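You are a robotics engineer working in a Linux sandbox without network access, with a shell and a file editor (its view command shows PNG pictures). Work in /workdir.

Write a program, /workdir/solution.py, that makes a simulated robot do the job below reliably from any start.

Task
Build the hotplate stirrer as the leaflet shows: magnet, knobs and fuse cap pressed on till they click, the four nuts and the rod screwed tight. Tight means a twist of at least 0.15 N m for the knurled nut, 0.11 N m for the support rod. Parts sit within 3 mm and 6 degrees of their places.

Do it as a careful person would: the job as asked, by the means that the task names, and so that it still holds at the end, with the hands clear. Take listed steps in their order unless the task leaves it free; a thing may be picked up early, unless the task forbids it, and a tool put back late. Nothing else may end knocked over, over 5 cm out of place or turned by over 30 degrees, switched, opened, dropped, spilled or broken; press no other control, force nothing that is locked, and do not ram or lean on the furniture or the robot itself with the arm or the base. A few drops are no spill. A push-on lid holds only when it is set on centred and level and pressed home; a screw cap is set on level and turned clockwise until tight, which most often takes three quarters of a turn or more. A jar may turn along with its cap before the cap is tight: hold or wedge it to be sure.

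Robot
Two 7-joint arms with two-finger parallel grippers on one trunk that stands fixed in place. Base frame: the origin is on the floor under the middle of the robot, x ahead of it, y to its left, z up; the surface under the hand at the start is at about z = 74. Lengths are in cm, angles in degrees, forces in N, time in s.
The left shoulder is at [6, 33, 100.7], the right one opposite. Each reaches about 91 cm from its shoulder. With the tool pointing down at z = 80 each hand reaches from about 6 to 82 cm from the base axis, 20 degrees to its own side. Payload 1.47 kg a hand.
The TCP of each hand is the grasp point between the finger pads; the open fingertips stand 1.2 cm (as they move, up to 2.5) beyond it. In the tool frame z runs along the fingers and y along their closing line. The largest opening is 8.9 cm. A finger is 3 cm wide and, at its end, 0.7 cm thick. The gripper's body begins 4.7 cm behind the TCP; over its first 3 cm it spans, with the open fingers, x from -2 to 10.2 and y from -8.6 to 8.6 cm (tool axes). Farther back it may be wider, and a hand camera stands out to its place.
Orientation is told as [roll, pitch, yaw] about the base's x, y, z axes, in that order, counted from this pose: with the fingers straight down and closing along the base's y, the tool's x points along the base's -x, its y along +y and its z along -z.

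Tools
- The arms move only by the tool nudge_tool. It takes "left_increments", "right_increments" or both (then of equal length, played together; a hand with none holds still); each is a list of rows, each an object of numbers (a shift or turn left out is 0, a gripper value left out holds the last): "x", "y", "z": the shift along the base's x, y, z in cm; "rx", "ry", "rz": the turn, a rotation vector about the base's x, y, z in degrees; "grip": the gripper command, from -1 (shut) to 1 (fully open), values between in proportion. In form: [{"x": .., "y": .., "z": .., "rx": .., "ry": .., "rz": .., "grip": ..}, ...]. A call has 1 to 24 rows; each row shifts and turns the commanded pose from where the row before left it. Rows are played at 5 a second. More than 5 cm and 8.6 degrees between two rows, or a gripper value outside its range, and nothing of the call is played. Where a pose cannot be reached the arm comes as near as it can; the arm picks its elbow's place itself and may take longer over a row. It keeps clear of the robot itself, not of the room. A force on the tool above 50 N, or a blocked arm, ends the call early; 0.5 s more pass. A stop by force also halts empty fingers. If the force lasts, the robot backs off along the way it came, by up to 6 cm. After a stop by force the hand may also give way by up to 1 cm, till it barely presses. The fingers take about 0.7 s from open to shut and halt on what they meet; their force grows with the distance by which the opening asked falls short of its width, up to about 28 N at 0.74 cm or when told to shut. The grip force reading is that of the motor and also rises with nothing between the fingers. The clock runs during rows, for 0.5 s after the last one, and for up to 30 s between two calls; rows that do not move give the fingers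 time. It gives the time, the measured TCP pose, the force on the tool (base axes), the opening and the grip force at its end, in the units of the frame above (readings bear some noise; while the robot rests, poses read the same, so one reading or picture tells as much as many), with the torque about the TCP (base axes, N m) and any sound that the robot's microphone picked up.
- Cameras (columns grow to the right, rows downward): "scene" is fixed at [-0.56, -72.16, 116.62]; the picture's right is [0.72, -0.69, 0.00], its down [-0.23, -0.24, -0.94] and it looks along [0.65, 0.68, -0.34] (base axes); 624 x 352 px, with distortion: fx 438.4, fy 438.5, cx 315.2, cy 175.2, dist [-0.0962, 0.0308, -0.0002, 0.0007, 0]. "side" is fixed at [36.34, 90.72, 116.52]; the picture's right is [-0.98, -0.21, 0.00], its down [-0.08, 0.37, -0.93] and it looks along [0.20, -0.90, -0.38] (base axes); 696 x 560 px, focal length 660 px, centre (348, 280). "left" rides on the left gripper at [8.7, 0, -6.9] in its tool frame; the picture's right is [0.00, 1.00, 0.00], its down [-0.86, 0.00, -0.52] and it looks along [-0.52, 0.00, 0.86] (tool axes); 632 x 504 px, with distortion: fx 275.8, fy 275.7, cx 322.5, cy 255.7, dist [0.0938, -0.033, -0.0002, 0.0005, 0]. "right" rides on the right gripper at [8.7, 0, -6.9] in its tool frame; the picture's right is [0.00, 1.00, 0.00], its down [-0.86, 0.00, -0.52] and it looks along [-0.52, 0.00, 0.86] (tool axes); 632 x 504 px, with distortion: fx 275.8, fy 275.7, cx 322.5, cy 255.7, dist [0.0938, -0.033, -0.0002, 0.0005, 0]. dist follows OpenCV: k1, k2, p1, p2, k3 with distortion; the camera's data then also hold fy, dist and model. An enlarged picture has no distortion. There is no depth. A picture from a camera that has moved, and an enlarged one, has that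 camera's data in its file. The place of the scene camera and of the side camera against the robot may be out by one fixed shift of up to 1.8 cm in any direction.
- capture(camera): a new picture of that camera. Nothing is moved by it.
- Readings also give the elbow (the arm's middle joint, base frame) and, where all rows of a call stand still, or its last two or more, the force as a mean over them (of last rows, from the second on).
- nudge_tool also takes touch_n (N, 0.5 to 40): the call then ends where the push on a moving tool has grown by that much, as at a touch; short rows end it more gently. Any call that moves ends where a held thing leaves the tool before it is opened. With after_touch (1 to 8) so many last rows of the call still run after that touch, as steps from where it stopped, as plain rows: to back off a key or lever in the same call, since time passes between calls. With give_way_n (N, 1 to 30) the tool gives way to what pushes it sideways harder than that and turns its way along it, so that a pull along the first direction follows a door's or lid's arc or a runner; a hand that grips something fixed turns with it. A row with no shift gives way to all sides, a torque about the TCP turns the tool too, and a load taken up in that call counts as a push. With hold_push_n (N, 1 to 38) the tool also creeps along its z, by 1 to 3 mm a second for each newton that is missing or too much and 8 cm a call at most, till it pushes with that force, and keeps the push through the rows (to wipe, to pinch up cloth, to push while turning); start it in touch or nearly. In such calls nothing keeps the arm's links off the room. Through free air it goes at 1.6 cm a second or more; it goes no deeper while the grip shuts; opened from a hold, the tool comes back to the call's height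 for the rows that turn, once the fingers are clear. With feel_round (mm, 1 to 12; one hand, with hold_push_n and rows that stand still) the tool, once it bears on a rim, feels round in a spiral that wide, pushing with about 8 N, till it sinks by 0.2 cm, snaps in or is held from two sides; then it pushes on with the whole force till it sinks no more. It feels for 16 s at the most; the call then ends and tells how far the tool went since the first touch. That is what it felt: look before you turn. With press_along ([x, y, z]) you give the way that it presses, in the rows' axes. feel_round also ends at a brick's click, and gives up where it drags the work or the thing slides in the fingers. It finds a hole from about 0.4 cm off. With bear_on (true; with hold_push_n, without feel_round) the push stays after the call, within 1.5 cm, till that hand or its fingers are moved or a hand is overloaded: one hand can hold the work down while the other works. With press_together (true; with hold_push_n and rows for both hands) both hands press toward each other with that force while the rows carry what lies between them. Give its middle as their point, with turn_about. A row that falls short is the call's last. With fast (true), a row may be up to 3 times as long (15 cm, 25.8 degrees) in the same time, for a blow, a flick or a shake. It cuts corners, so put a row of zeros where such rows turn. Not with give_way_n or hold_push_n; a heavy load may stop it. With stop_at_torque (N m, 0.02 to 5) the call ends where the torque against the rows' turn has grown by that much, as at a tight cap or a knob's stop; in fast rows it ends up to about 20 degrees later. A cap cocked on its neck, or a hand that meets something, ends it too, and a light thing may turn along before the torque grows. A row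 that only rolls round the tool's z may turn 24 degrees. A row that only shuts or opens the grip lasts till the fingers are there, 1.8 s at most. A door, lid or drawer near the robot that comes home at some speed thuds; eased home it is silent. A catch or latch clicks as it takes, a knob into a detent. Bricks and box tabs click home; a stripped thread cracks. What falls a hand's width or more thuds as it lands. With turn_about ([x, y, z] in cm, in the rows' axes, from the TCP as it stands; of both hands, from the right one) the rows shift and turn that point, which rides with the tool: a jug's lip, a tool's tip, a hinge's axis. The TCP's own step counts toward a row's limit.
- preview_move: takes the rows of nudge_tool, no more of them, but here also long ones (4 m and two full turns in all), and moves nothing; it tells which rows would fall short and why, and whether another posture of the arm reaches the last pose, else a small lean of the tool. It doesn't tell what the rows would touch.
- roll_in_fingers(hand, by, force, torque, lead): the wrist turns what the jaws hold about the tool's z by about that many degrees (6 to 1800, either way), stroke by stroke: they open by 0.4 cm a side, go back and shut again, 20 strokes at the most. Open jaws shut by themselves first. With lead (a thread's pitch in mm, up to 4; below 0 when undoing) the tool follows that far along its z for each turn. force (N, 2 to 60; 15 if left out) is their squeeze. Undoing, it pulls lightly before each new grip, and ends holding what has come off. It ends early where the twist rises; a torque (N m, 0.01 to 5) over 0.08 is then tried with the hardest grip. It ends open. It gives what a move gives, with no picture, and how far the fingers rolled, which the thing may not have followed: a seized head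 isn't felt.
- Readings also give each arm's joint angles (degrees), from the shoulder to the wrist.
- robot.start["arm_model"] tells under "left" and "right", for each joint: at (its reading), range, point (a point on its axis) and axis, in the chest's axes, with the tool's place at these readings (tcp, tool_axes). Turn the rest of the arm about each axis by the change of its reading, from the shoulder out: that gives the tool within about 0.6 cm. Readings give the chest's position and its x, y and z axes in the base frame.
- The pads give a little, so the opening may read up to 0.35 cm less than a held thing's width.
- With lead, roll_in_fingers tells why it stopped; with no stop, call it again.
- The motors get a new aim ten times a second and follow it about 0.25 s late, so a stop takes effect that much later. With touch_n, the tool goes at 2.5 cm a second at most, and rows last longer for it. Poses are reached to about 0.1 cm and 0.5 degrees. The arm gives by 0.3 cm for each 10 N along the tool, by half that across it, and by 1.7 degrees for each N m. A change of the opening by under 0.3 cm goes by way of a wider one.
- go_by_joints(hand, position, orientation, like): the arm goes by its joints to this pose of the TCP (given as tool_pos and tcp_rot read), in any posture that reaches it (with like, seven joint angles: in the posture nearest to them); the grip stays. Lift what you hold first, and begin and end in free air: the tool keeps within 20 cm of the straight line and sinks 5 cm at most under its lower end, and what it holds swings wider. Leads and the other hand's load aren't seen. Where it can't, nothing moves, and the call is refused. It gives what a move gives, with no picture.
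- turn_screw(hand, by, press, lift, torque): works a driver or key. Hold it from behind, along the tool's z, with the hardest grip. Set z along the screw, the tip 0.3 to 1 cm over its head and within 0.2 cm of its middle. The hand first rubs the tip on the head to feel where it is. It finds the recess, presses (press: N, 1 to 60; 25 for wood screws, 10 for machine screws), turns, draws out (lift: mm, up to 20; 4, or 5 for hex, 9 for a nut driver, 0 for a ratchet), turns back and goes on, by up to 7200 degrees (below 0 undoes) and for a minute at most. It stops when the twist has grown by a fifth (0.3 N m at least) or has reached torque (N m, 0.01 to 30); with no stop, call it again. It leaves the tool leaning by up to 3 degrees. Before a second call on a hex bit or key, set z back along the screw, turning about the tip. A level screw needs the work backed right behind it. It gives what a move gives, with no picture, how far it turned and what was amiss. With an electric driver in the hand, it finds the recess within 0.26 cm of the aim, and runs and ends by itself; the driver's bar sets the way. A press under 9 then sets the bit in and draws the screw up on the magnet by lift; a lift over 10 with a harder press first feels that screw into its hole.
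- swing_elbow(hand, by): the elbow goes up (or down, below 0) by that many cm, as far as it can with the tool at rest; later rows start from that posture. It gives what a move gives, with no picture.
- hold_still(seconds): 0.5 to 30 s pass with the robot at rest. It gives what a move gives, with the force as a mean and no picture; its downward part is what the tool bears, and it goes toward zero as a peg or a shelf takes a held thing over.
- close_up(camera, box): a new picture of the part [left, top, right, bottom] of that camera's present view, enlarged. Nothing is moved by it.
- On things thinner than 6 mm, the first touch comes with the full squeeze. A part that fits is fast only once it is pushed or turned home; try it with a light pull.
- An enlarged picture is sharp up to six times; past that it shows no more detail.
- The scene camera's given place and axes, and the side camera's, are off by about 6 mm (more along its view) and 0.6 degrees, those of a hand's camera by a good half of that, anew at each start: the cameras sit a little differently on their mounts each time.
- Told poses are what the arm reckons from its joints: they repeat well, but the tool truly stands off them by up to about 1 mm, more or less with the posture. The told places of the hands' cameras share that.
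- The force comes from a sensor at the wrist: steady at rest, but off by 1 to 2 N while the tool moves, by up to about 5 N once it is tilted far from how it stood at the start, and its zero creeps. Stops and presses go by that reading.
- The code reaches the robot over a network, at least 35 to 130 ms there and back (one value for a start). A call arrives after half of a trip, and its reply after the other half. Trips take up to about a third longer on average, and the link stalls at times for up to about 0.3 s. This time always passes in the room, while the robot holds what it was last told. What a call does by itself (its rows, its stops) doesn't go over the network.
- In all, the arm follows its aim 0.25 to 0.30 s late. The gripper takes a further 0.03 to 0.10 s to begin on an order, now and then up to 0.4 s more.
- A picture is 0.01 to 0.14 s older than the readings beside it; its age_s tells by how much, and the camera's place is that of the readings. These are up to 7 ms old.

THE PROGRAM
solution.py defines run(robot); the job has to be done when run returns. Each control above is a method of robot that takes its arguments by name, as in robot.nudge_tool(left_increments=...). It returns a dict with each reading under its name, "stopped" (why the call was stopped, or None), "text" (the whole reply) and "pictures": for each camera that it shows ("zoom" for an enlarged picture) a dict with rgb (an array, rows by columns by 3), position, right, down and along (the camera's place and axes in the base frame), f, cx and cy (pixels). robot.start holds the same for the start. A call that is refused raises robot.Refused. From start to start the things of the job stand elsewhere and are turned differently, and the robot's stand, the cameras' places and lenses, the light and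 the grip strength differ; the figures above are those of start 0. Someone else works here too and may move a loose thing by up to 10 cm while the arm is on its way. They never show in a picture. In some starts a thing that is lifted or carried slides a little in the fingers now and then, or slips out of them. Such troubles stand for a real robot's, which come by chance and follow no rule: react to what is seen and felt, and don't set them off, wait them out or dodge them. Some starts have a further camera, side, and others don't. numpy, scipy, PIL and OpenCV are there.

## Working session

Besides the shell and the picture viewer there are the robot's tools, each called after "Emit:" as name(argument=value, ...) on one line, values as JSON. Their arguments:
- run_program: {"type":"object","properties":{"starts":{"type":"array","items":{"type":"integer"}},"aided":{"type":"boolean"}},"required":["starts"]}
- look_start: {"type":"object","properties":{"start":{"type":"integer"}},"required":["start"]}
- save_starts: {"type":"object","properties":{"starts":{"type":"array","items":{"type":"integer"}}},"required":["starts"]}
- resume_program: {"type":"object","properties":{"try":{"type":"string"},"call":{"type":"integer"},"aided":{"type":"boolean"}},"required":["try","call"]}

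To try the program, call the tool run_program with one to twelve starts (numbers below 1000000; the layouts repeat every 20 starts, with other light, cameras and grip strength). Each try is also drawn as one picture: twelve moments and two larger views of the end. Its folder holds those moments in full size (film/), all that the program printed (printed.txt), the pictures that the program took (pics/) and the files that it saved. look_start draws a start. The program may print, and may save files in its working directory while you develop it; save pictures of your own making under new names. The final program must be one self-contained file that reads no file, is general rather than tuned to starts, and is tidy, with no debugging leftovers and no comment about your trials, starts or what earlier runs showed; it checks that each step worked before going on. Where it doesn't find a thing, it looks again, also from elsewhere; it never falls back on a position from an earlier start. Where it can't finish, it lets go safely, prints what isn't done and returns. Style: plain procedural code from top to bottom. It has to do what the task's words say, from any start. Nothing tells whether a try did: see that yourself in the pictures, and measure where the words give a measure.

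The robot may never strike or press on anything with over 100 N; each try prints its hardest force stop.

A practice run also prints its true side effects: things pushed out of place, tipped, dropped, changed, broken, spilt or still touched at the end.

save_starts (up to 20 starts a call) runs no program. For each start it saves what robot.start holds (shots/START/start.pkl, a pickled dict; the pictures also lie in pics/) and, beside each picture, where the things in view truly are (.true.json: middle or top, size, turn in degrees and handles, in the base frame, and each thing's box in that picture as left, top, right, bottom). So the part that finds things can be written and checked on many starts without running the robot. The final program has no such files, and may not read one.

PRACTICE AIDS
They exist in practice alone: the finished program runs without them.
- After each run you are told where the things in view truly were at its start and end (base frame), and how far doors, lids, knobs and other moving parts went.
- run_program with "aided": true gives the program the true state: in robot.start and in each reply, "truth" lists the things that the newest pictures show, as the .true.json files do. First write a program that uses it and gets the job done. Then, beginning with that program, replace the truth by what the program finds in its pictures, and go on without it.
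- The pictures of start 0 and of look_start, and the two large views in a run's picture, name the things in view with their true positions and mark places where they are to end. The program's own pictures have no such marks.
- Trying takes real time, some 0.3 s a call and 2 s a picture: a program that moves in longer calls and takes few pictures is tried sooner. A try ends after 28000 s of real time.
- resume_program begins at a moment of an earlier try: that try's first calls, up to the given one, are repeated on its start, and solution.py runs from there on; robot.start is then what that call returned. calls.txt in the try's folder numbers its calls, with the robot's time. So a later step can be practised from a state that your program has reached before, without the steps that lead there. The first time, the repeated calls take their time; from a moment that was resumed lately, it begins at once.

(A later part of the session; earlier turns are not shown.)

```bash
cd /workdir; cat src/20_fit.py
```

```text
# ---------------------------------------------------------------- poses

def turn(vector):
    """Rotation matrix of a rotation vector."""
    return Rotation.from_rotvec(np.array(vector, float), degrees=True).as_matrix()


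def turn_vector(matrix):
    return Rotation.from_matrix(matrix).as_rotvec(degrees=True)


def pose_of(position, axes=np.eye(3)):
    pose = np.eye(4)
    pose[:3, :3], pose[:3, 3] = axes, position
    return pose


def flat_pose(x, y, z, yaw=0.0):
    return pose_of([x, y, z], turn([0, 0, yaw]))


def shifted(pose, shift):
    return pose_of(pose[:3, 3] + shift, pose[:3, :3])


def carry(pose, points):
    """Points given in the frame of a pose, in the base frame."""
    return np.asarray(points, float) @ pose[:3, :3].T + pose[:3, 3]


def local(pose, points):
    """Points of the base frame, in the frame of a pose."""
    return (np.asarray(points, float) - pose[:3, 3]) @ pose[:3, :3]


def heading(vector):
    return np.degrees(np.arctan2(vector[1], vector[0]))


def direction(angle):
    return np.array([np.cos(np.radians(angle)), np.sin(np.radians(angle)), 0.0])


def tilt_of(pose):
    return np.degrees(np.arccos(np.clip(pose[2, 2], -1, 1)))


def wrapped(angle, period=360.0):
    return (angle + period / 2) % period - period / 2


def gap(a, b):
    """Distance of two points, seen from above."""
    return np.hypot(a[0] - b[0], a[1] - b[1])


def middle_of(kind, pose):
    return carry(pose, [0, 0, BOUNDS[kind][5] / 2])


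def centred(kind, middle, axes):
    """The pose of a thing with these axes whose middle is at the given point."""
    return pose_of(middle - axes[:, 2] * BOUNDS[kind][5] / 2, axes)


def upright_along(axis):
    """Axes with z along the given one and y level."""
    return turn([0, 0, heading(axis)]) @ turn([0, np.degrees(np.arccos(np.clip(axis[2], -1, 1))), 0])


# ---------------------------------------------------------------- fitting shapes to pictures

def make_view(picture, mount_error=np.eye(4)):
    """A picture with its camera's pose, corrected by how the camera really sits."""
    told = pose_of(picture['position'], np.column_stack([picture['right'], picture['down'], picture['along']]))
    told[:3, :3] = Rotation.from_matrix(told[:3, :3]).as_matrix()
    rgb = np.asarray(picture['rgb'], np.uint8)
    lab = cv2.cvtColor(rgb.astype(np.float32) / 255, cv2.COLOR_RGB2Lab) * np.float32([1, 1.3, 1.3])
    return dict(camera=told @ mount_error, f=picture['f'], centre=np.array([picture['cx'], picture['cy']]),
                rgb=rgb, lab=cv2.GaussianBlur(lab, (0, 0), 1.0), hidden_by=[])


def project(view, points):
    """Pixels of points, and the pixels that a cm spans there."""
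    seen = local(view['camera'], points)
    scale = view['f'] / np.maximum(seen[..., 2], 1.0)
    return seen[..., :2] * scale[..., None] + view['centre'], scale


def on_level(view, pixels, z):
    """Where the rays through pixels meet the level z."""
    flat = (np.asarray(pixels, float) - view['centre']) / view['f']
    rays = np.concatenate([flat, np.ones_like(flat[..., :1])], -1) @ view['camera'][:3, :3].T
    eye = view['camera'][:3, 3]
    return eye + rays * ((z - eye[2]) / np.minimum(rays[..., 2:], -1e-3))


def sample(image, pixels):
    """Image values at a two-dimensional array of pixels."""
    return cv2.remap(image, pixels.astype(np.float32), None, cv2.INTER_LINEAR, borderMode=cv2.BORDER_REPLICATE)


def in_picture(view, pixels, border=3):
    rows, columns = view['rgb'].shape[:2]
    return ((pixels > border) & (pixels < [columns - 1 - border, rows - 1 - border])).all(-1)


def behind(shape, pose, points, eye, margin):
    """Which points the solids of a shape, grown by a margin, hide from the eye."""
    start = local(pose, points)
    ray = local(pose, eye) - start + 1e-9
    length = np.linalg.norm(ray, axis=1)
    hidden = np.zeros(len(start), bool)
    for x0, x1, y0, y1, z0, z1 in shape.get('blocks', ()):
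        a = (np.array([x0, y0, z0]) - margin - start) / ray
        b = (np.array([x1, y1, z1]) + margin - start) / ray
        enter = np.maximum(np.minimum(a, b).max(1), 0.3 / length)
        hidden |= enter < np.minimum(np.maximum(a, b).min(1), 1)
    for x, y, radius, z0, z1 in shape.get('posts', ()):
        off = start[:, :2] - [x, y]
        square = (ray[:, :2] ** 2).sum(1)
        middle = -(off * ray[:, :2]).sum(1) / square
        half = np.sqrt(np.maximum(middle ** 2 - ((off ** 2).sum(1) - (radius + margin) ** 2) / square, 0))
        a, b = (z0 - margin - start[:, 2]) / ray[:, 2], (z1 + margin - start[:, 2]) / ray[:, 2]
        enter = np.maximum(np.maximum(middle - half, np.minimum(a, b)), 0.3 / length)
        hidden |= enter < np.minimum(np.minimum(middle + half, np.maximum(a, b)), 1)
    return hidden


def outline(shape, eye):
    """Points and tangents along all the edges of a shape, for an eye given in the shape's frame."""
    step = shape['step']
    lines = [(np.array(line[:3], float), np.array(line[3:], float)) for line in shape.get('lines', ())]
    points, tangents = [], []
    for x, y, radius, z in shape.get('rings', ()):
        angle = np.linspace(0, 2 * np.pi, max(16, int(6.3 * radius / step)), endpoint=False)
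        points.append(np.column_stack([x + radius * np.cos(angle), y + radius * np.sin(angle), 0 * angle + z]))
        tangents.append(np.column_stack([-np.sin(angle), np.cos(angle), 0 * angle]))
    for x0, x1, y0, y1, z, corner in shape.get('frames', ()):
        lines += [(np.array([x0 + corner, y, z]), np.array([x1 - corner, y, z])) for y in (y0, y1)]
        lines += [(np.array([x, y0 + corner, z]), np.array([x, y1 - corner, z])) for x in (x0, x1)]
    for x, y, radius, z0, z1 in shape.get('posts', ()):
        toward = eye[:2] - [x, y]
        spread = np.degrees(np.arccos(min(1.0, radius / (np.hypot(*toward) + 1e-6))))
        for side in (-1, 1):
            foot = np.array([x, y, 0]) + radius * direction(heading(toward) + side * spread)
            lines.append((foot + [0, 0, z0], foot + [0, 0, z1]))
    for a, b in lines:
        count = max(3, int(np.linalg.norm(b - a) / step))
        points.append(a + np.outer((np.arange(count) + 0.5) / count, b - a))
        tangents.append(np.tile((b - a) / np.linalg.norm(b - a), (count, 1)))
    return np.concatenate(points), np.concatenate(tangents)


def visible_edges(view, shape, pose):
    """The edge points of a shape that a view can show, in the base frame, with their normals in the picture."""
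    eye = view['camera'][:3, 3]
    points, tangents = outline(shape, local(pose, eye))
    points, tangents = carry(pose, points), tangents @ pose[:3, :3].T
    pixels = project(view, points)[0]
    shown = in_picture(view, pixels) & ~behind(shape, pose, points, eye, -0.03)
    for other, other_pose in view['hidden_by']:
        shown &= ~behind(other, other_pose, points, eye, 0.1)
    along = project(view, points + 0.01 * tangents)[0] - pixels
    normals = along[:, ::-1] * [1, -1] / (np.linalg.norm(along, axis=1, keepdims=True) + 1e-12)
    return points[shown], normals[shown], shown


def nearest_edges(view, points, normals, reach):
    """For each point, how far along its normal the likeliest edge lies (cm), and how clear that edge is (0 to 1)."""
    pixels, scale = project(view, points)
    half = int(np.clip(2 * reach * np.median(scale), 3, 60))
    steps = np.arange(-half - 1, half + 2)
    line = pixels[:, None] + steps[:, None] * normals[:, None]
    across = 1.5 * normals[:, None, ::-1] * [1, -1]
    profile = (sample(view['lab'], line - across) + sample(view['lab'], line) + sample(view['lab'], line + across)) / 3
    slope = np.linalg.norm(profile[:, 2:] - profile[:, :-2], axis=2) / 2
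    before, here, after = slope[:, :-2], slope[:, 1:-1], slope[:, 2:]
    nearness = np.exp(-0.5 * (steps[2:-2] / np.maximum(reach * scale, 1.5)[:, None]) ** 2)
    merit = np.where((here >= before) & (here > after), here / (here + 1.5) * nearness, 0)
    pick = np.arange(len(points)), merit.argmax(1)
    bend = np.maximum(2 * here[pick] - before[pick] - after[pick], 1e-6)
    offset = steps[2:-2][pick[1]] + np.clip((after[pick] - before[pick]) / (2 * bend), -0.5, 0.5)
    clear = np.clip((here[pick] - 0.25) / 0.6, 0, 1) * (merit[pick] > 0)
    return offset / scale, clear


def fit(views, shape, guess, slack, reach=0.3, axes=np.eye(3)):
    """Moves a shape onto the edges in the views. Gives its pose, and the share of its edges that were found.

    slack tells how far the pose may be off the guess: three shifts and three turns, along the given axes.
    """
    pose = guess.copy()
    frame = np.kron(np.eye(2), axes.T)
    stiffness = frame.T @ np.diag(1 / np.r_[slack[:3], np.radians(slack[3:])] ** 2) @ frame
    found = []
    for width in np.r_[np.geomspace(reach, shape['rough'], 7), [shape['rough']] * 2]:
        strain = np.r_[pose[:3, 3] - guess[:3, 3], np.radians(turn_vector(pose[:3, :3] @ guess[:3, :3].T))]
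        matrix, vector, found = stiffness.copy(), -stiffness @ strain, []
        for view in views:
            points, normals, _ = visible_edges(view, shape, pose)
            if len(points) < 6:
                continue
            offset, clear = nearest_edges(view, points, normals, width)
            seen = local(view['camera'], points)
            push = np.column_stack([normals, -(normals * seen[:, :2]).sum(1) / seen[:, 2]]) @ view['camera'][:3, :3].T
            rows = np.column_stack([push, np.cross(points - pose[:3, 3], push)])
            grain = max(shape['rough'], 0.8 / np.median(project(view, points)[1]))
            weight = clear / (1 + (offset / max(width, grain)) ** 2) ** 2 / (1.5 * grain) ** 2
            matrix += rows.T @ (rows * weight[:, None])
            vector += rows.T @ (weight * offset)
            found += list(clear * (np.abs(offset) < 1.3 * grain))
        step = np.linalg.solve(matrix, vector)
        pose = pose_of(pose[:3, 3] + step[:3], turn(np.degrees(step[3:])) @ pose[:3, :3])
    return pose, (np.mean(found) if len(found) >= 15 else 0.0)


def edge_field(view, blur):
    """The direction of the edges at each pixel, as a doubled angle, smeared over some pixels."""
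    lab = cv2.GaussianBlur(view['lab'], (0, 0), max(0.5, blur / 3))
    dx, dy = cv2.Sobel(lab, -1, 1, 0, scale=0.125), cv2.Sobel(lab, -1, 0, 1, scale=0.125)
    xx, yy, xy = (dx * dx).sum(2), (dy * dy).sum(2), (dx * dy).sum(2)
    field = np.dstack([xx - yy, 2 * xy]) / (xx + yy + 0.5)[..., None]
    return cv2.GaussianBlur(field, (0, 0), blur)


def scan(view, shape, guesses, span, step):
    """Slides each guess over a level grid; gives the best place of each as (score, pose)."""
    scale = project(view, guesses[0][:3, 3])[1]
    field = edge_field(view, max(0.7, 0.5 * step * scale))
    ticks = np.arange(-span, span + step / 2, step)
    shifts = np.array([[x, y, 0] for x in ticks for y in ticks])
    results = []
    for guess in guesses:
        points, normals, _ = visible_edges(view, shape, guess)
        if len(points) < 10:
            results.append((0.0, guess))
            continue
        few = slice(None, None, 1 + len(points) // 200)
        points, normals = points[few], normals[few]
        pixels = project(view, points + shifts[:, None])[0]
        doubled = np.column_stack([normals[:, 0] ** 2 - normals[:, 1] ** 2, 2 * normals[:, 0] * normals[:, 1]])
        scores = ((sample(field, pixels) * doubled).sum(2) * in_picture(view, pixels)).mean(1)
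        results.append((scores.max(), shifted(guess, shifts[scores.argmax()])))
    return results


def best_of(results, count):
    """The poses of the best few (score, pose) pairs."""
    return [pose for _, pose in sorted(results, key=lambda result: -result[0])[:count]]


def scan_together(views, shape, guesses, span, step):
    """Scans every view, and sets each guess where the rays to its best places meet."""
    middle = np.array([0, 0, bounds_of(shape)[5] / 2])
    results = []
    for guess, found in zip(guesses, zip(*[scan(view, shape, guesses, span, step) for view in views])):
        matrix = np.diag([0, 0, 0.002])
        vector = matrix @ carry(guess, middle)
        for view, (_, pose) in zip(views, found):
            ray = carry(pose, middle) - view['camera'][:3, 3]
            across = np.eye(3) - np.outer(ray, ray) / (ray @ ray)
            matrix, vector = matrix + across, vector + across @ carry(pose, middle)
        shift = np.linalg.solve(matrix, vector) - carry(guess, middle)
        results.append((np.mean([score for score, _ in found]), shifted(guess, shift)))
    return results
```

```bash
cd /workdir; cat src/30_find.py
```

```text
# ---------------------------------------------------------------- finding things in pictures

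# The ranges of L, a and b that a colour has once the light is evened out.
COLOURS = {
    'table': ((45, -4, 8), (80, 4, 17)), 'mat': ((36, -4, -9), (62, 3, -1.5)), 'paper': ((48, -6, -1), (100, 3, 7.5)),
    'white': ((72, -6, -3), (100, 4, 10.5)), 'black': ((0, -4, -7), (32, 5, 5)), 'red': ((15, 24, 5), (70, 90, 42)),
    'blue': ((10, -10, -90), (70, 40, -24)), 'gold': ((20, -9, 19), (100, 18, 90)), 'green': ((15, -90, 7), (70, -16, 60)),
    'teal': ((3, -25, -7), (60, -4.5, 6)), 'bright': ((69, -6, 1), (100, 4, 11))}

# For each kind: its colour, how high over the table that lies, and the ranges of its patch's narrow and wide side.
PATCHES = {
    'housing': ('teal', 3.5, (13, 26), (20, 38)),
    'board': ('green', 1.2, (4, 7.5), (9, 15.5)), 'panel': ('white', 1.2, (6, 9.5), (11, 17.5)),
    'magnet': ('black', 1.1, (4.1, 5.8), (4.3, 7)),
    'red knob': ('red', 1.3, (2.2, 4), (2.7, 6)), 'blue knob': ('blue', 1.3, (2.2, 4), (2.7, 6)),
    'nut': ('gold', 0.9, (1.1, 2.9), (1.8, 4)), 'cap': ('black', 1.3, (1.7, 3.1), (1.9, 5)),
    'spacer': ('bright', 1.8, (0.8, 2.3), (1.1, 4.2))}

# Where the other things belong on their mat.
ON_MAT = {'top': (8.5, -8.5, 2.2), 'shield': (-8.5, 8.5, 2.2), 'heater': (8.5, 8.5, 2.2), 'rod': (-5.8, -12.5, MAT),
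          'fuse': (-4.0, -4.5, MAT)}

# The smallest turn about its z after which a thing is the same again; 0 for round things.
SYMMETRY = {'housing': 360, 'board': 360, 'panel': 360, 'shield': 90, 'heater': 90, 'top': 90}
REVERSIBLE = ('spacer', 'nut')

CHART = np.stack(np.meshgrid(np.arange(10, 120, 0.5), np.arange(-85, 85, 0.5), TABLE + 0.3, indexing='ij'), -1)[:, :, 0]


def tip_reach(width):
    """How far the fingertips stand beyond the TCP at an opening."""
    return np.sqrt(5.5 ** 2 - (width / 2 - 0.89) ** 2) - 2.96


def finger_shape(width):
    """Both fingers in the tool frame, with the edges that the hand's camera sees."""
    tip, lines, blocks = tip_reach(width), [], []
    for side in (-1, 1):
        y = lambda beyond: side * (width / 2 + beyond)
        lines += [(1.567, y(0.7), tip - 0.15, 1.567, y(0.7), tip - 1.0), (1.567, y(0.25), tip, 1.567, y(0.55), tip),
                  (1.1, y(0), tip + 0.12, -1.1, y(0), tip + 0.12), (-1.474, y(0), tip - 0.5, -1.474, y(0), tip - 3.4),
                  (0.76, y(1.4), tip - 1.5, 0.76, y(1.4), tip - 3.0)]
        for half, thick, start, end in ((1.55, 0.7, 3.6, 0), (0.8, 1.4, 4.5, 1.0), (1.0, 2.5, 5.5, 3.4)):
            blocks.append((-half, half, *sorted((y(0), y(thick))), tip - start, tip - end))
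        blocks.append((-1.3, 1.3, *sorted((side * 1.0, side * (4.5 + 0.4 * width))), -6.5, tip - 5.0))
    return dict(step=0.1, rough=0.02, lines=lines, blocks=blocks)


def camera_error(view, width):
    """How a hand's camera sits off its told place, from a view of the fingers given in the tool frame."""
    shape = dict(finger_shape(width), blocks=[])
    guesses = scan(view, shape, [pose_of([0, 0, z]) for z in np.arange(-1.2, 1.25, 0.1)], 1.3, 0.06)
    fits = [fit([view], shape, guess, [0.4, 0.4, 0.4, 0.3, 0.3, 0.3], 0.08) for guess in best_of(guesses, 4)]
    seen, support = max(fits, key=lambda result: result[1])
    # The pads' visible edges lie a little behind the ends of the fingers.
    true_camera = shifted(np.linalg.inv(seen) @ view['camera'], [-0.03, 0, -0.28])
    return np.linalg.inv(view['camera']) @ true_camera, support


def table_tint(views):
    """The table's colour in one camera, scaled to a green of 1."""
    pixels = np.concatenate([cv2.blur(view['rgb'], (5, 5))[::4, ::4].reshape(-1, 3) for view in views]).astype(float)
    warmth = (pixels[:, 0] - pixels[:, 2]) / (pixels.sum(1) + 1)
    pale = (pixels.min(1) > 60) & (warmth < 0.17)
    warm = pixels[pale & (warmth > np.percentile(warmth[pale], 85))]
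    return np.median(warm / warm[:, 1:2], 0).astype(np.float32)


def sort_colours(view, tint):
    """Adds to a view the mask of each colour, and the mask of all that the hand does not cover."""
    rows, columns = view['rgb'].shape[:2]
    grid = np.stack(np.meshgrid(np.arange(2, columns, 4), np.arange(2, rows, 4)), -1)
    ground = on_level(view, grid, TABLE).reshape(-1, 3)
    covered = behind(*view['hidden_by'][0], ground, view['camera'][:3, 3], 0.25).reshape(grid.shape[:2])
    view['open'] = cv2.resize(np.uint8(~covered), (columns, rows), interpolation=cv2.INTER_NEAREST)
    rgb = cv2.GaussianBlur(view['rgb'].astype(np.float32), (0, 0), 0.7) / tint
    ratios, green = rgb[..., ::2] / (rgb[..., 1:2] + 0.5), rgb[..., 1]
    table = (np.abs(ratios - 1).max(2) < 0.035) * (green > 60) * view['open']
    mat = (np.abs(ratios - [0.89, 1.21]).max(2) < 0.035) * (green > 45) * view['open'] * 0.1
    sums = np.dstack([green * (table + mat / 0.74) + 0.015, table + mat + 0.0001]).astype(np.float32)
    sums = cv2.resize(cv2.GaussianBlur(cv2.resize(sums, (40, 32), interpolation=cv2.INTER_AREA), (0, 0), 4), (columns, rows))
    even = rgb * (sums[..., 1] / sums[..., 0])[..., None] * np.float32([170, 160, 140]) / 255
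    lab = cv2.cvtColor(np.clip(even, 0, 1), cv2.COLOR_RGB2Lab)
    view['masks'] = {name: ((lab >= low) & (lab <= high)).all(2) * view['open'] for name, (low, high) in COLOURS.items()}
    view['warmth'] = lab[..., 2]
    view['masks']['bright'] &= lab[..., 0] > cv2.medianBlur(np.uint8(lab[..., 0]), 31) + 7


def patches_of(view, kind):
    """The middle of each patch in a view that has the colour and the size of a kind."""
    colour, height, narrow, wide = PATCHES[kind]
    size = 9 if kind == 'housing' else 3
    mask = cv2.morphologyEx(view['masks'][colour], cv2.MORPH_CLOSE, np.ones((size, size), np.uint8))
    cv2.drawContours(mask, cv2.findContours(mask, cv2.RETR_EXTERNAL, cv2.CHAIN_APPROX_NONE)[0], -1, 1, -1)
    mask = cv2.morphologyEx(mask, cv2.MORPH_OPEN, np.ones((5, 5) if narrow[0] > 1.5 else (3, 3), np.uint8))
    found = []
    for contour in cv2.findContours(mask, cv2.RETR_EXTERNAL, cv2.CHAIN_APPROX_NONE)[0]:
        points = on_level(view, contour[:, 0], TABLE + height)[:, :2].astype(np.float32)
        (x, y), (a, b), angle = cv2.minAreaRect(points)
        sized = narrow[0] < min(a, b) < narrow[1] and wide[0] < max(a, b) < wide[1]
        if sized and cv2.contourArea(points) > 0.45 * a * b and gap((x, y), view['camera'][:3, 3]) < 60:
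            found.append(np.array([x, y, TABLE + height]))
    return found


def motors_in(view):
    """The middle of each place in a view that has the motor's outline, with brass in the centre."""
    places = CHART[::12, ::12].reshape(-1, 3)
    places = places[in_picture(view, project(view, places)[0], -20) & (gap(places.T, view['camera'][:3, 3]) < 55)]
    spots = [[0, 0, 3.1]] + [1.4 * direction(way) + [0, 0, 3.0] for way in range(0, 360, 45)]
    found = []
    for pose in best_of(scan(view, SHAPES['motor'], [pose_of(place) for place in places], 3.1, 0.2), 10):
        warmth = sample(cv2.blur(view['warmth'], (3, 3)), project(view, carry(pose, spots))[0][None])[0]
        if warmth[0] > np.median(warmth[1:]) + 3 and np.median(warmth[1:]) < 4:
            found.append(middle_of('motor', pose))
    return found


def chart_of(views):
    """For table, mat and paper: in what share of the views each cell of the chart has that colour."""
    sums = 0
    for view in views:
        pixels = project(view, CHART)[0]
        layers = np.dstack([view['masks'][name] for name in ('table', 'mat', 'paper')] + [view['open']])
        sums = sums + sample(layers.astype(np.float32), pixels) * in_picture(view, pixels)[..., None]
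    return dict(zip(('table', 'mat', 'paper'), np.moveaxis(sums[..., :3] / np.maximum(sums[..., 3:], 0.5), 2, 0)))


def best_rectangle(chart, colour, depth, width, allowed):
    """The pose at which a rectangle of a colour stands out best from the table, and how well (0 to 1)."""
    best = (None, 0.0)
    for yaw in range(-20, 21, 2):
        cells = local(flat_pose(0, 0, 0, yaw), np.stack(np.meshgrid(*[np.arange(-26, 26.1, 0.5)] * 2, 0, indexing='ij'), -1))
        outside = (np.abs(cells[:, :, 0, :2]) - [depth / 2, width / 2]).max(2)
        kernel = -np.sign(outside) * (np.abs(outside) < 2)
        scores = cv2.filter2D(chart[colour] - chart['table'], -1, kernel / np.abs(kernel).sum(), borderType=cv2.BORDER_CONSTANT)
        cell = np.unravel_index((scores * allowed).argmax(), scores.shape)
        if scores[cell] > best[1]:
            best = (flat_pose(*CHART[cell][:2], TABLE, yaw), scores[cell])
    return best


def stances(kind):
    """The ways in which a loose thing may be turned."""
    if kind in SYMMETRY:
        return [turn([0, 0, yaw]) for yaw in range(0, SYMMETRY[kind], 4)]
    steepest = 0 if kind in ('fuse', 'rod') else 36 if kind in ('motor', 'magnet') else 90
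    return [turn([0, 0, way]) @ turn([0, tilt, 0]) for tilt in range(0, steepest + 1, 18)
            for way in np.linspace(0, 360, max(1, int(20 * np.sin(np.radians(tilt)))), endpoint=False)]


def measure(views, kind, middle, span, ways=None):
    """The pose of a thing whose middle lies within a span of the given point, and the share of its edges found."""
    shape = SHAPES[kind]
    step = max(0.6 * shape['step'], span / 15)
    guesses = [centred(kind, middle, axes) for axes in ways or stances(kind)]
    guesses = best_of(scan_together(views, shape, guesses, span, step), 4)
    stands = kind in ('housing', 'fuse', 'rod')
    if not stands:
        tips = [np.eye(3)] + [turn(7 * direction(way)) for way in range(0, 360, 60)]
        guesses = [centred(kind, middle_of(kind, guess), tip @ guess[:3, :3]) for guess in guesses for tip in tips]
        guesses = best_of(scan_together(views, shape, guesses, 0.8, max(0.08, 0.5 * shape['step'])), 4)
    slack = [0.7, 0.7, 0.7, 0.2, 0.2, 4] if stands else [0.7, 0.7, 0.7, 10, 10, 10]
    fits = [fit(views, shape, guess, slack, 1.3 * step) for guess in guesses]
    pose, support = max(fits, key=lambda result: result[1])
    if tilt_of(pose) < (1.5 if kind in SYMMETRY else 4):
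        level = centred(kind, middle_of(kind, pose), turn([0, 0, heading(pose[:3, 0])]))
        pose, support = fit(views, shape, level, [0.2, 0.2, 0.2, 0.01, 0.01, 2], 0.1)
    return pose, support


def covered(things, view, point, margin=0.15):
    """Whether a known thing other than a mat stands at a point, or in front of it."""
    eye = view['camera'][:3, 3]
    beyond = point + (point - eye) * 0.9 / np.linalg.norm(point - eye)
    return any(behind(dict(blocks=[BOUNDS[thing['kind']]]) if thing['kind'] in SYMMETRY else SHAPES[thing['kind']],
                      thing['pose'], [beyond], eye, margin)[0] for thing in things if not thing['kind'].endswith('mat'))


def showing(views, point, count):
    """The few views that show a point largest."""
    def size(view):
        pixel, scale = project(view, point)
        shown = in_picture(view, pixel, 2 * scale) and view['open'][int(pixel[1]), int(pixel[0])]
        return -scale * shown
    return [view for view in sorted(views, key=size)[:count] if size(view) < 0]


def hints_of(view, kind, things):
    """The points in a view at which the middle of a thing of a kind may lie."""
    if kind in PATCHES:
        hints = patches_of(view, kind)
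    elif kind in ON_MAT:
        mats = [thing['pose'] for thing in things if thing['kind'] == 'plates mat']
        hints = [middle_of(kind, mat @ pose_of(ON_MAT[kind])) for mat in mats]
    else:
        hints = motors_in(view)
    return [hint for hint in hints if kind in ON_MAT or not covered(things, view, hint)]


def sightings(views, kind, things):
    """The poses at which things of a kind seem to be, apart from the known things; the likeliest first."""
    radius = BOUNDS[kind][1]
    groups = []
    for view in views:
        for hint in hints_of(view, kind, things):
            group = next((group for group in groups if gap(group[0][1], hint) < radius + 0.8), None)
            if group is None:
                groups.append(group := [])
            group.append((project(view, hint)[1] ** 2, hint))
    results = []
    for group in groups:
        weights, hints = zip(*group)
        middle = np.average(hints, 0, weights)
        seen_in = showing(views, middle, 3)
        if not seen_in:
            continue
        if radius > 2 or kind == 'rod':
            pose, merit = measure(seen_in, kind, middle, 3.0 if kind == 'housing' else 1.5)
        else:
            pose = centred(kind, middle, np.eye(3))
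            merit = min(1.0, sum(weights) / sum(project(view, middle)[1] ** 2 for view in seen_in)) + 0.01 * len(hints)
        if merit > 0.3 and pose[2, 3] > TABLE - 1.2:
            results.append((merit, pose))
    return sorted(results, key=lambda result: -result[0])


def find_furniture(views, chart):
    """The mats, the trays and the leaflet, as far as the views show them."""
    x, y = CHART[..., 0], CHART[..., 1]
    things = []
    for kind, colour, depth, width, allowed in (
            ('plates mat', 'mat', 33, 33, (x > 35) & (y > 5)), ('parts mat', 'mat', 33, 33, (x > 35) & (y < -5)),
            ('tray', 'mat', 42.6, 14, (x > 55) & (y > 35)), ('tray', 'mat', 42.6, 14, (x > 55) & (y < -35)),
            ('leaflet', 'paper', 12, 42, (x > 60) & (x < 104) & (np.abs(y) < 25))):
        pose, contrast = best_rectangle(chart, colour, depth, width, allowed)
        if contrast > 0.25:
            pose = pose @ pose_of([-depth / 2 if kind == 'leaflet' else 0, 0, 0])
            things.append(dict(kind=kind, pose=fit(views, SHAPES[kind], pose, [1.5, 1.5, 0.01, 0.01, 0.01, 3], 1.0)[0]))
    return things
```

```bash
cd /workdir; cat src/40_room.py src/50_move.py
```

```text
# ---------------------------------------------------------------- reach and room

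SIDE = {'left': 1, 'right': -1}
DOWN = np.diag([-1.0, 1.0, -1.0])
ARM_LENGTH, WRIST_OFFSET, HAND_LENGTH = 64.9, 7.6, 24.7
# The gripper's body, the box on its back and its camera, in the tool frame.
HAND_BLOCKS = [(-2, 2.2, -4.6, 4.6, -7.7, -4.7), (-3, 3, -4.6, 4.6, -14, -7.7), (-5, -3, -2.5, 2.5, -11.5, -7.3),
               (3, 6, -2, 2, -10.5, -7.5), (6, 10.2, -2.3, 2.3, -10, -5.9)]


def wrist_of(job, hand, tool):
    """The middle of the wrist, which stands off the tool's axis toward the shoulder."""
    shoulder = local(tool, job['shoulder'][hand])
    return carry(tool, WRIST_OFFSET * direction(heading(shoulder)) - [0, 0, HAND_LENGTH])


def spare_reach(job, hand, tool):
    """By how much the arm could stretch further; below 0 where it is too short, or too folded."""
    stretch = np.linalg.norm(wrist_of(job, hand, tool) - job['shoulder'][hand])
    return min(ARM_LENGTH - stretch, stretch - 18)


def winding(job, hand, tool):
    """How far the last joint is turned, from 0 with the camera toward the shoulder to its stop near 340."""
    return (SIDE[hand] * heading(local(tool, job['shoulder'][hand])) + 15) % 360 - 15


def pointing_down(job, hand, position, wound, lean=0.0):
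    """A tool pose with a given winding, leaning away from the shoulder."""
    away = heading(position - job['shoulder'][hand])
    return pose_of(position, turn(-lean * direction(away + 90)) @ turn([0, 0, away + SIDE[hand] * wound]) @ DOWN)


def surface(shape, step, margin):
    """Points on the solids of a shape, each with the margin that it needs as a fourth number."""
    ticks = lambda a, b: np.linspace(a, b, 2 + int((b - a) / step))
    points = []
    for x0, x1, y0, y1, z0, z1 in shape.get('blocks', ()):
        grid = np.stack(np.meshgrid(ticks(x0, x1), ticks(y0, y1), ticks(z0, z1)), -1).reshape(-1, 3)
        points += list(grid[((grid == [x0, y0, z0]) | (grid == [x1, y1, z1])).any(1)])
    for x, y, radius, z0, z1 in shape.get('posts', ()):
        points += [radius * direction(way) + [x, y, z] for way in range(0, 360, 30) for z in ticks(z0, z1)]
    return np.column_stack([points, np.full(len(points), margin)])


def hand_points(width):
    """Points all over a hand at an opening, in the tool frame."""
    blocks = finger_shape(width)['blocks']
    wrist = [[0, 0, -z, 5.2] for z in range(15, 28, 2)]
    return np.vstack([surface(dict(blocks=blocks[0::4] + blocks[1::4]), 0.45, 0.07),
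                      surface(dict(blocks=blocks[2::4] + blocks[3::4]), 0.9, 0.3),
                      surface(dict(blocks=HAND_BLOCKS), 1.3, 0.7), wrist])


def distance_to(shape, points):
    """How far points, given in the frame of a shape, lie outside its solids."""
    overs = [np.maximum(np.array(block[0::2]) - points, points - block[1::2]) for block in shape.get('blocks', ())]
    overs += [np.column_stack([gap(points.T, (x, y)) - radius, np.maximum(z0 - points[:, 2], points[:, 2] - z1)])
              for x, y, radius, z0, z1 in shape.get('posts', ())]
    return np.min([np.linalg.norm(np.maximum(over, 0), axis=1) + np.minimum(over.max(1), 0) for over in overs], 0)


def room_at(things, points, margins):
    """How much room each point has to the table and the things, beyond its margin; 2 cm at the most."""
    room = np.minimum(points[:, 2] - TABLE - margins, 2.0)
    for thing in things:
        shape, inner = SHAPES[thing['kind']], local(thing['pose'], points)
        bounds = BOUNDS[thing['kind']]
        near = np.maximum(bounds[0::2] - inner, inner - bounds[1::2]).max(1) < margins + 2
        if near.any():
            room[near] = np.minimum(room[near], distance_to(shape, inner[near]) - margins[near])
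    return room


def arm_room(job, hand, tool, points, things):
    """The room of points given in the tool frame, and of the forearm."""
    wrist = wrist_of(job, hand, tool)
    along = job['shoulder'][hand] + [0, 0, 10] - wrist
    forearm = wrist + np.outer(np.arange(0, 30, 3), along / np.linalg.norm(along))
    return room_at(things, np.vstack([carry(tool, points[:, :3]), forearm]), np.r_[points[:, 3], np.full(len(forearm), 5.5)])


def ground_at(job, places):
    """The height of the table or of the mats, with all that is fixed on them, under each place."""
    heights = np.full(len(places), TABLE)
    for thing in things_of(job, 'plates mat', 'parts mat', 'tray'):
        shape, (x, y, _) = SHAPES[thing['kind']], local(thing['pose'], places).T
        for x0, x1, y0, y1, _, top in shape['blocks'] + [(a - r, a + r, b - r, b + r, 0, z) for a, b, r, _, z in shape.get('posts', ())]:
            heights = np.maximum(heights, (TABLE + top) * ((x > x0) & (x < x1) & (y > y0) & (y < y1)))
    return heights


def things_of(job, *kinds):
    return [thing for thing in job['things'] if thing['kind'] in kinds]


def all_but(job, subject):
    return [thing for thing in job['things'] if thing is not subject]


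# ---------------------------------------------------------------- moving and looking

def note(job, reply):
    """Keeps the readings of a reply, and whether the last click heard was one that holds."""
    job['read'].update({name: value for name, value in reply.items() if name.startswith(('left_', 'right_'))})
    for sound in re.findall(r'snap|pop', ' '.join(line for line in reply['text'].split('\n') if line.startswith('heard'))):
        job['clicked'] = sound == 'snap'
    return reply


def tool_of(job, hand):
    axes = Rotation.from_euler('xyz', job['read'][hand + '_tcp_rot'], degrees=True).as_matrix() @ DOWN
    return pose_of(job['read'][hand + '_tool_pos'], axes)


def width_of(job, hand):
    return float(np.clip(job['read'][hand + '_width'], 0, 8.88))


def grip_row(width):
    return {'grip': float(np.clip(width / 4.44 - 1, -1, 1))}


def play(job, hand, rows, **options):
    """Plays any number of rows. Tells whether they were stopped, and raises where a carried thing is lost."""
    held = job['held'] if job['held'] and job['held']['hand'] == hand else None
    for first in range(0, len(rows), 24):
        reply = note(job, job['robot'].nudge_tool(**{hand + '_increments': rows[first:first + 24]}, **options))
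        if held:
            held['thing']['pose'] = tool_of(job, hand) @ held['pose']
            if width_of(job, hand) < held['width'] - 0.3 or re.search(r'left the|leaves the|slipped', reply['stopped'] or ''):
                job['held'] = None
                raise RuntimeError(f"the {held['thing']['kind']} has left the fingers")
        if reply['stopped']:
            return True
    return False


def rows_along(poses):
    steps = [np.r_[b[:3, 3] - a[:3, 3], turn_vector(b[:3, :3] @ a[:3, :3].T)] for a, b in zip(poses, poses[1:])]
    return [dict(zip(('x', 'y', 'z', 'rx', 'ry', 'rz'), map(float, step))) for step in steps]


def between(start, goal, step, angle=8.0, roll=None):
    """The poses on the straight way to a goal. The tool rolls about its z by the amount nearest to the given one."""
    swing = np.cross(start[:3, 2], goal[:3, 2])
    swing = swing / (np.linalg.norm(swing) + 1e-9) * np.degrees(np.arccos(np.clip(start[:3, 2] @ goal[:3, 2], -1, 1)))
    least = heading((turn(swing) @ start[:3, :3]).T @ goal[:3, 0])
    roll = least if roll is None else roll + wrapped(least - roll)
    shift = goal[:3, 3] - start[:3, 3]
    count = int(max(1, np.ceil(np.linalg.norm(shift) / step), np.ceil(np.hypot(roll, np.linalg.norm(swing)) / angle)))
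    return [pose_of(start[:3, 3] + share * shift, turn(share * swing) @ start[:3, :3] @ turn([0, 0, share * roll]))
            for share in np.arange(1, count + 1) / count]


def move_to(job, hand, goal, step=2.0, angle=6.0, **options):
    start = tool_of(job, hand)
    return play(job, hand, rows_along([start] + between(start, goal, step, angle)), **options)


def shift_by(job, hand, shift, step=2.0, **options):
    count = int(np.clip(np.ceil(np.linalg.norm(shift) / step), 1, 24))
    return play(job, hand, [dict(zip('xyz', map(float, np.array(shift) / count)))] * count, **options)


def settle(job, hand, point, goal):
    """Brings a point of the tool frame to its goal as nearly as the arm can."""
    for _ in range(3):
        error = goal - carry(tool_of(job, hand), point)
        if np.linalg.norm(error) < 0.05:
            break
        shift_by(job, hand, error)


def within_reach(job, hand, tool):
    """A pose, drawn in toward the shoulder as far as the arm's length asks."""
    for _ in range(3):
        inward = (job['shoulder'][hand] - wrist_of(job, hand, tool)) * [1, 1, 0]
        lack = np.linalg.norm(job['shoulder'][hand] - wrist_of(job, hand, tool)) - ARM_LENGTH + 0.8
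        tool = shifted(tool, max(lack, 0) * inward / np.linalg.norm(inward))
    return tool


def travel(job, hand, goal, width=None, unwind=True):
    """Goes to a pose through free air: straight, or else up, across and down at the lowest height that is clear."""
    start = tool_of(job, hand)
    held = job['held'] if job['held'] and job['held']['hand'] == hand else None
    points = np.vstack([hand_points(opening) for opening in {width_of(job, hand), width or width_of(job, hand)}])
    if held:
        load = surface(SHAPES[held['thing']['kind']], 1.0, 0.2)
        points = np.vstack([points, np.column_stack([carry(held['pose'], load[:, :3]), load[:, 3]])])
    things = all_but(job, held and held['thing'])
    roll = SIDE[hand] * (winding(job, hand, start) - winding(job, hand, goal)) if unwind else None
    for height in [0] + list(np.arange(max(start[2, 3], goal[2, 3]), 116, 2.5)):
        up, over = [shifted(end, [0, 0, max(0, height - end[2, 3])]) for end in (start, goal)]
        across = [within_reach(job, hand, pose) for pose in between(up, over, 3.0, 7.5, roll)]
        if all(arm_room(job, hand, pose, points, things).min() > 1.0 for pose in across[:None if height else -1]):
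            break
    rise = [within_reach(job, hand, pose) for pose in between(start, up, 3.0)] * 1 if up[2, 3] > start[2, 3] else []
    fall = [within_reach(job, hand, pose) for pose in between(over, goal, 2.5)] if over[2, 3] > goal[2, 3] else []
    poses = [start] + rise + rise[-1:] + across + (across[-1:] + fall if fall else [])
    rows = rows_along(poses + [goal, goal])
    if width is not None:
        rows[min(len(rise), len(rows) - 1)].update(grip_row(width))
    stopped = play(job, hand, rows)
    if not stopped and off_by(tool_of(job, hand), goal) > 0.5:
        stopped = move_to(job, hand, goal)
    if stopped or off_by(tool_of(job, hand), goal) > 0.5:
        job['cramped'] = hand
        raise RuntimeError(f'the {hand} arm did not get to {goal[:3, 3].round()}')


def off_by(pose, goal):
    """How far a pose is off its goal; a degree counts as 2 mm."""
    return np.linalg.norm(pose[:3, 3] - goal[:3, 3]) + 0.2 * np.linalg.norm(turn_vector(pose[:3, :3] @ goal[:3, :3].T))


def change_posture(job, hand, goal, like):
    orientation = Rotation.from_matrix(goal[:3, :3] @ DOWN).as_euler('xyz', degrees=True)
    note(job, job['robot'].go_by_joints(hand=hand, position=goal[:3, 3].tolist(), orientation=orientation.tolist(), like=like))


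def rest_pose(job, hand, wound=100):
    return pointing_down(job, hand, job['shoulder'][hand] + [28, 10 * SIDE[hand], 6], wound)


def park(job, hand):
    if gap(tool_of(job, hand)[:3, 3], rest_pose(job, hand)[:3, 3]) > 3:
        travel(job, hand, rest_pose(job, hand, np.clip(winding(job, hand, tool_of(job, hand)), 60, 280)))


def take_turn(job, hand):
    """Gets the other hand out of this one's way."""
    for other in SIDE:
        if other != hand and not (job['held'] and job['held']['hand'] == other):
            park(job, other)


def look(job, hand, middle=None, radius=None, subject=None):
    """A view from a hand's camera: all of it, or enlarged round a point. It knows what may hide the subject."""
    lens = job['lens'][hand]
    size = np.array(lens['rgb'].shape[1::-1], float)
    centre, half = size / 2, size / 2
    if middle is not None:
        seen = local(tool_of(job, hand) @ job['camera'][hand] @ job['camera error'][hand], middle)
        flat = seen[:2] / max(seen[2], 1.0)
        half = half * np.clip(2 * lens['f'] * radius / max(seen[2], 1.0) / size[1], 1 / 6, 1)
        centre = np.clip(lens['f'] * flat * (1 + lens['dist'][0] * min(flat @ flat, 1)) + [lens['cx'], lens['cy']], half, size - half)
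    box = np.clip(np.r_[centre - half, centre + half].round(), 0, np.r_[size, size])
    picture = note(job, job['robot'].close_up(camera=hand, box=[int(edge) for edge in box]))['pictures']['zoom']
    view = make_view(picture, job['camera error'][hand])
    view['tool'] = make_view(picture)['camera'] @ np.linalg.inv(job['camera'][hand])
    own = dict(blocks=finger_shape(width_of(job, hand))['blocks'] + HAND_BLOCKS[:2])
    near = [thing for thing in all_but(job, subject) if middle is None or gap(thing['pose'][:3, 3], middle) < radius + 16]
    view['hidden_by'] = [(own, view['tool'])] + [(SHAPES[thing['kind']], thing['pose']) for thing in near
                                                 if not thing['kind'].endswith('mat')]
    return view


def viewpoints(job, hand, thing, distance):
    """Two free tool poses from which the hand's camera sees a thing well, and from different sides."""
    middle = middle_of(thing['kind'], thing['pose'])
    bounds = BOUNDS[thing['kind']]
    marks = carry(thing['pose'], [[0.7 * x, 0.7 * y, 0.3 + 0.6 * z] for x in bounds[:2] for y in bounds[2:4] for z in bounds[4:]])
    others = [other for other in all_but(job, thing) if gap(other['pose'][:3, 3], middle) < 22 and other['pose'][2, 3] < middle[2] + 9]
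    options = []
    for lean, back, wound in product((0, 25, 50), (0, 7, 14), range(20 + 10 * (job['setbacks'] % 3), 325, 30)):
        tool = pointing_down(job, hand, middle, wound, lean) @ pose_of([0, 0, -distance - back])
        if spare_reach(job, hand, tool) > 2:
            eye = (tool @ job['camera'][hand])[:3, 3]
            hidden = np.any([behind(SHAPES[other['kind']], other['pose'], marks, eye, 0.1) for other in others] or [[False]], 0)
            options.append((lean / 30 + back / 7 + 4 * hidden.mean(), wound, eye, tool))
    points, chosen = hand_points(width_of(job, hand)), []
    last_wound, last_eye = winding(job, hand, tool_of(job, hand)), np.zeros(3)
    for _ in range(2):
        for _, wound, eye, tool in sorted(options, key=lambda option: option[0] + abs(option[1] - last_wound) / 200):
            if np.linalg.norm(eye - last_eye) > 7 and arm_room(job, hand, tool, points, job['things']).min() > 1.2:
                chosen.append(tool)
                last_wound, last_eye = wound, eye
                break
    return chosen
```

```bash
cd /workdir; cat bundle.py ds.py
```

```text
"""offline refinement of shape parameters"""
import numpy as np, cv2
from scipy.optimize import least_squares
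def load_src(*names):
    import glob; g={}
    for f in sorted(glob.glob('/workdir/src/*.py')):
        if not names or any(n in f for n in names) or '00_' in f: exec(compile(open(f).read(),f,'exec'),g)
    return g
def draw(V,view,items,scale=1):
    im=(255*(view['rgb']/255.)**.7).astype(np.uint8)
    if scale!=1: im=cv2.resize(im,None,fx=scale,fy=scale,interpolation=cv2.INTER_CUBIC)
    for shape,pose in items:
        P,N,_=V['visible_edges'](view,shape,pose)
        if len(P)<3: continue
        off,cl=V['nearest_edges'](view,P,N,shape['rough']); px,sc=V['project'](view,P)
        for p,o,c,s in zip(px,off,cl,sc):
            ok=c>.5 and abs(o)<1.3*max(shape['rough'],.8/s)
            cv2.circle(im,tuple(int(v) for v in np.round(((p+.5)*scale-.5)*8)),9,(0,255,0) if ok else (255,0,255),-1,cv2.LINE_AA,3)
    return im
def refine(V,build,theta,sig,obs,widths=(.15,.1,.06,.04,.04,.03)):
    """build(theta,ob)->shape; obs: dicts views,pose,guess,slack. Sample counts are frozen by a tiny step."""
    keys=list(theta); th=np.array([theta[k] for k in keys],float); th0=th.copy(); sg=np.array([sig.get(k,sig['*']) for k in keys])
    for w in widths:
        H=np.diag(1/sg**2); g=-(th-th0)/sg**2; sup=[]
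        for ob in obs:
            pose=ob['pose']
            sl=np.r_[ob['slack'][:3],np.radians(ob['slack'][3:])]; guess=ob['guess']
            A=np.diag(1/sl**2); a=-A@np.r_[pose[:3,3]-guess[:3,3],np.radians(V['turn_vector'](pose[:3,:3]@guess[:3,:3].T))]
            B=np.zeros((6,len(th))); 
            for view in ob['views']:
                sh=build(dict(zip(keys,th)),view); P,N,shown=V['visible_edges'](view,sh,pose)
                if len(P)<6: continue
                off,cl=V['nearest_edges'](view,P,N,w); seen=V['local'](view['camera'],P)
                push=np.column_stack([N,-(N*seen[:,:2]).sum(1)/seen[:,2]])@view['camera'][:3,:3].T
                J=np.column_stack([push,np.cross(P-pose[:3,3],push)]); eye=V['local'](pose,view['camera'][:3,3]); P0=V['outline'](sh,eye)[0]
                K=[]
                for i in range(len(th)):
                    for e in (1e-6,-1e-6):
                        t=th.copy(); t[i]+=e; P1=V['outline'](build(dict(zip(keys,t)),view),eye)[0]
                        if len(P1)==len(P0): break
                    K.append((((P1-P0)[shown]/e)@pose[:3,:3].T*push).sum(1) if len(P1)==len(P0) else 0*off)
                K=np.array(K).T; gr=max(sh['rough'],w*.7); wt=cl/(1+(off/max(w,sh['rough']))**2)**2/(1.5*gr)**2
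                A+=J.T@(J*wt[:,None]); a+=J.T@(wt*off); B+=J.T@(K*wt[:,None]); H+=K.T@(K*wt[:,None]); g+=K.T@(wt*off)
                sup.append(np.mean(cl*(abs(off)<1.3*sh['rough'])))
            Ai=np.linalg.inv(A); H-=B.T@Ai@B; g-=B.T@Ai@a; ob['_']=(Ai,a,B)
        d=np.linalg.solve(H,g); th=th+d
        for ob in obs:
            Ai,a,B=ob['_']; s=Ai@(a-B@d); p=ob['pose']
            ob['pose']=V['pose_of'](p[:3,3]+s[:3],V['turn'](np.degrees(s[3:]))@p[:3,:3])
    sd=np.sqrt(np.diag(np.linalg.inv(H)))
    print('support %.2f'%np.mean(sup),' '.join('%s=%.3f(%.3f)'%(k,v,s) for k,v,s in zip(keys,th,sd)))
    return dict(zip(keys,th))
import pickle, glob, json, numpy as np, os
from PIL import Image
from devlib import rot
STARTS=[0,1,2,4,7,8,10,11,13,14,15,16]
def loadpic(f):
    p=json.load(open(f[:-4]+'.json'))
    for k in ('position','right','down','along'): p[k]=np.array(p[k])
    p['rgb']=np.array(Image.open(f).convert('RGB')); p['file']=f
    return p
def files(s):
    d=f'/workdir/runs/008_start{s}'
    L=pickle.load(open(d+'/log.pkl','rb')); fs=sorted(glob.glob(d+'/pics/*_zoom.png'))
    assert len(L)==len(fs),(s,len(L),len(fs))
    return list(zip(L,fs))
def get(s,tag=None):
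    out=[]
    for l,f in files(s):
        if tag is None or l['tag'] in (tag if isinstance(tag,(tuple,list)) else [tag]):
            p=loadpic(f); p.update(l); p['R']=rot(*l['rot']); p['start']=s; out.append(p)
    return out
def truth(s): return pickle.load(open(f'/workdir/runs/008_start{s}/truth.pkl','rb'))
def sheet(ims,out='tmp/m.png',cols=3,scale=1.0,flip=True,labels=None):
    from PIL import ImageDraw
    h,w=[int(v*scale) for v in ims[0].shape[:2]]
    W=Image.new('RGB',(w*min(cols,len(ims)),h*((len(ims)+cols-1)//cols)))
    for i,a in enumerate(ims):
        m=Image.fromarray(a)
        if flip: m=m.rotate(180)
        k=min(w/m.width,h/m.height); m=m.resize((int(m.width*k),int(m.height*k)),Image.LANCZOS)
        if labels: ImageDraw.Draw(m).text((3,3),str(labels[i]),fill='yellow')
        W.paste(m,((i%cols)*w,(i//cols)*h))
    W.save(out)
```

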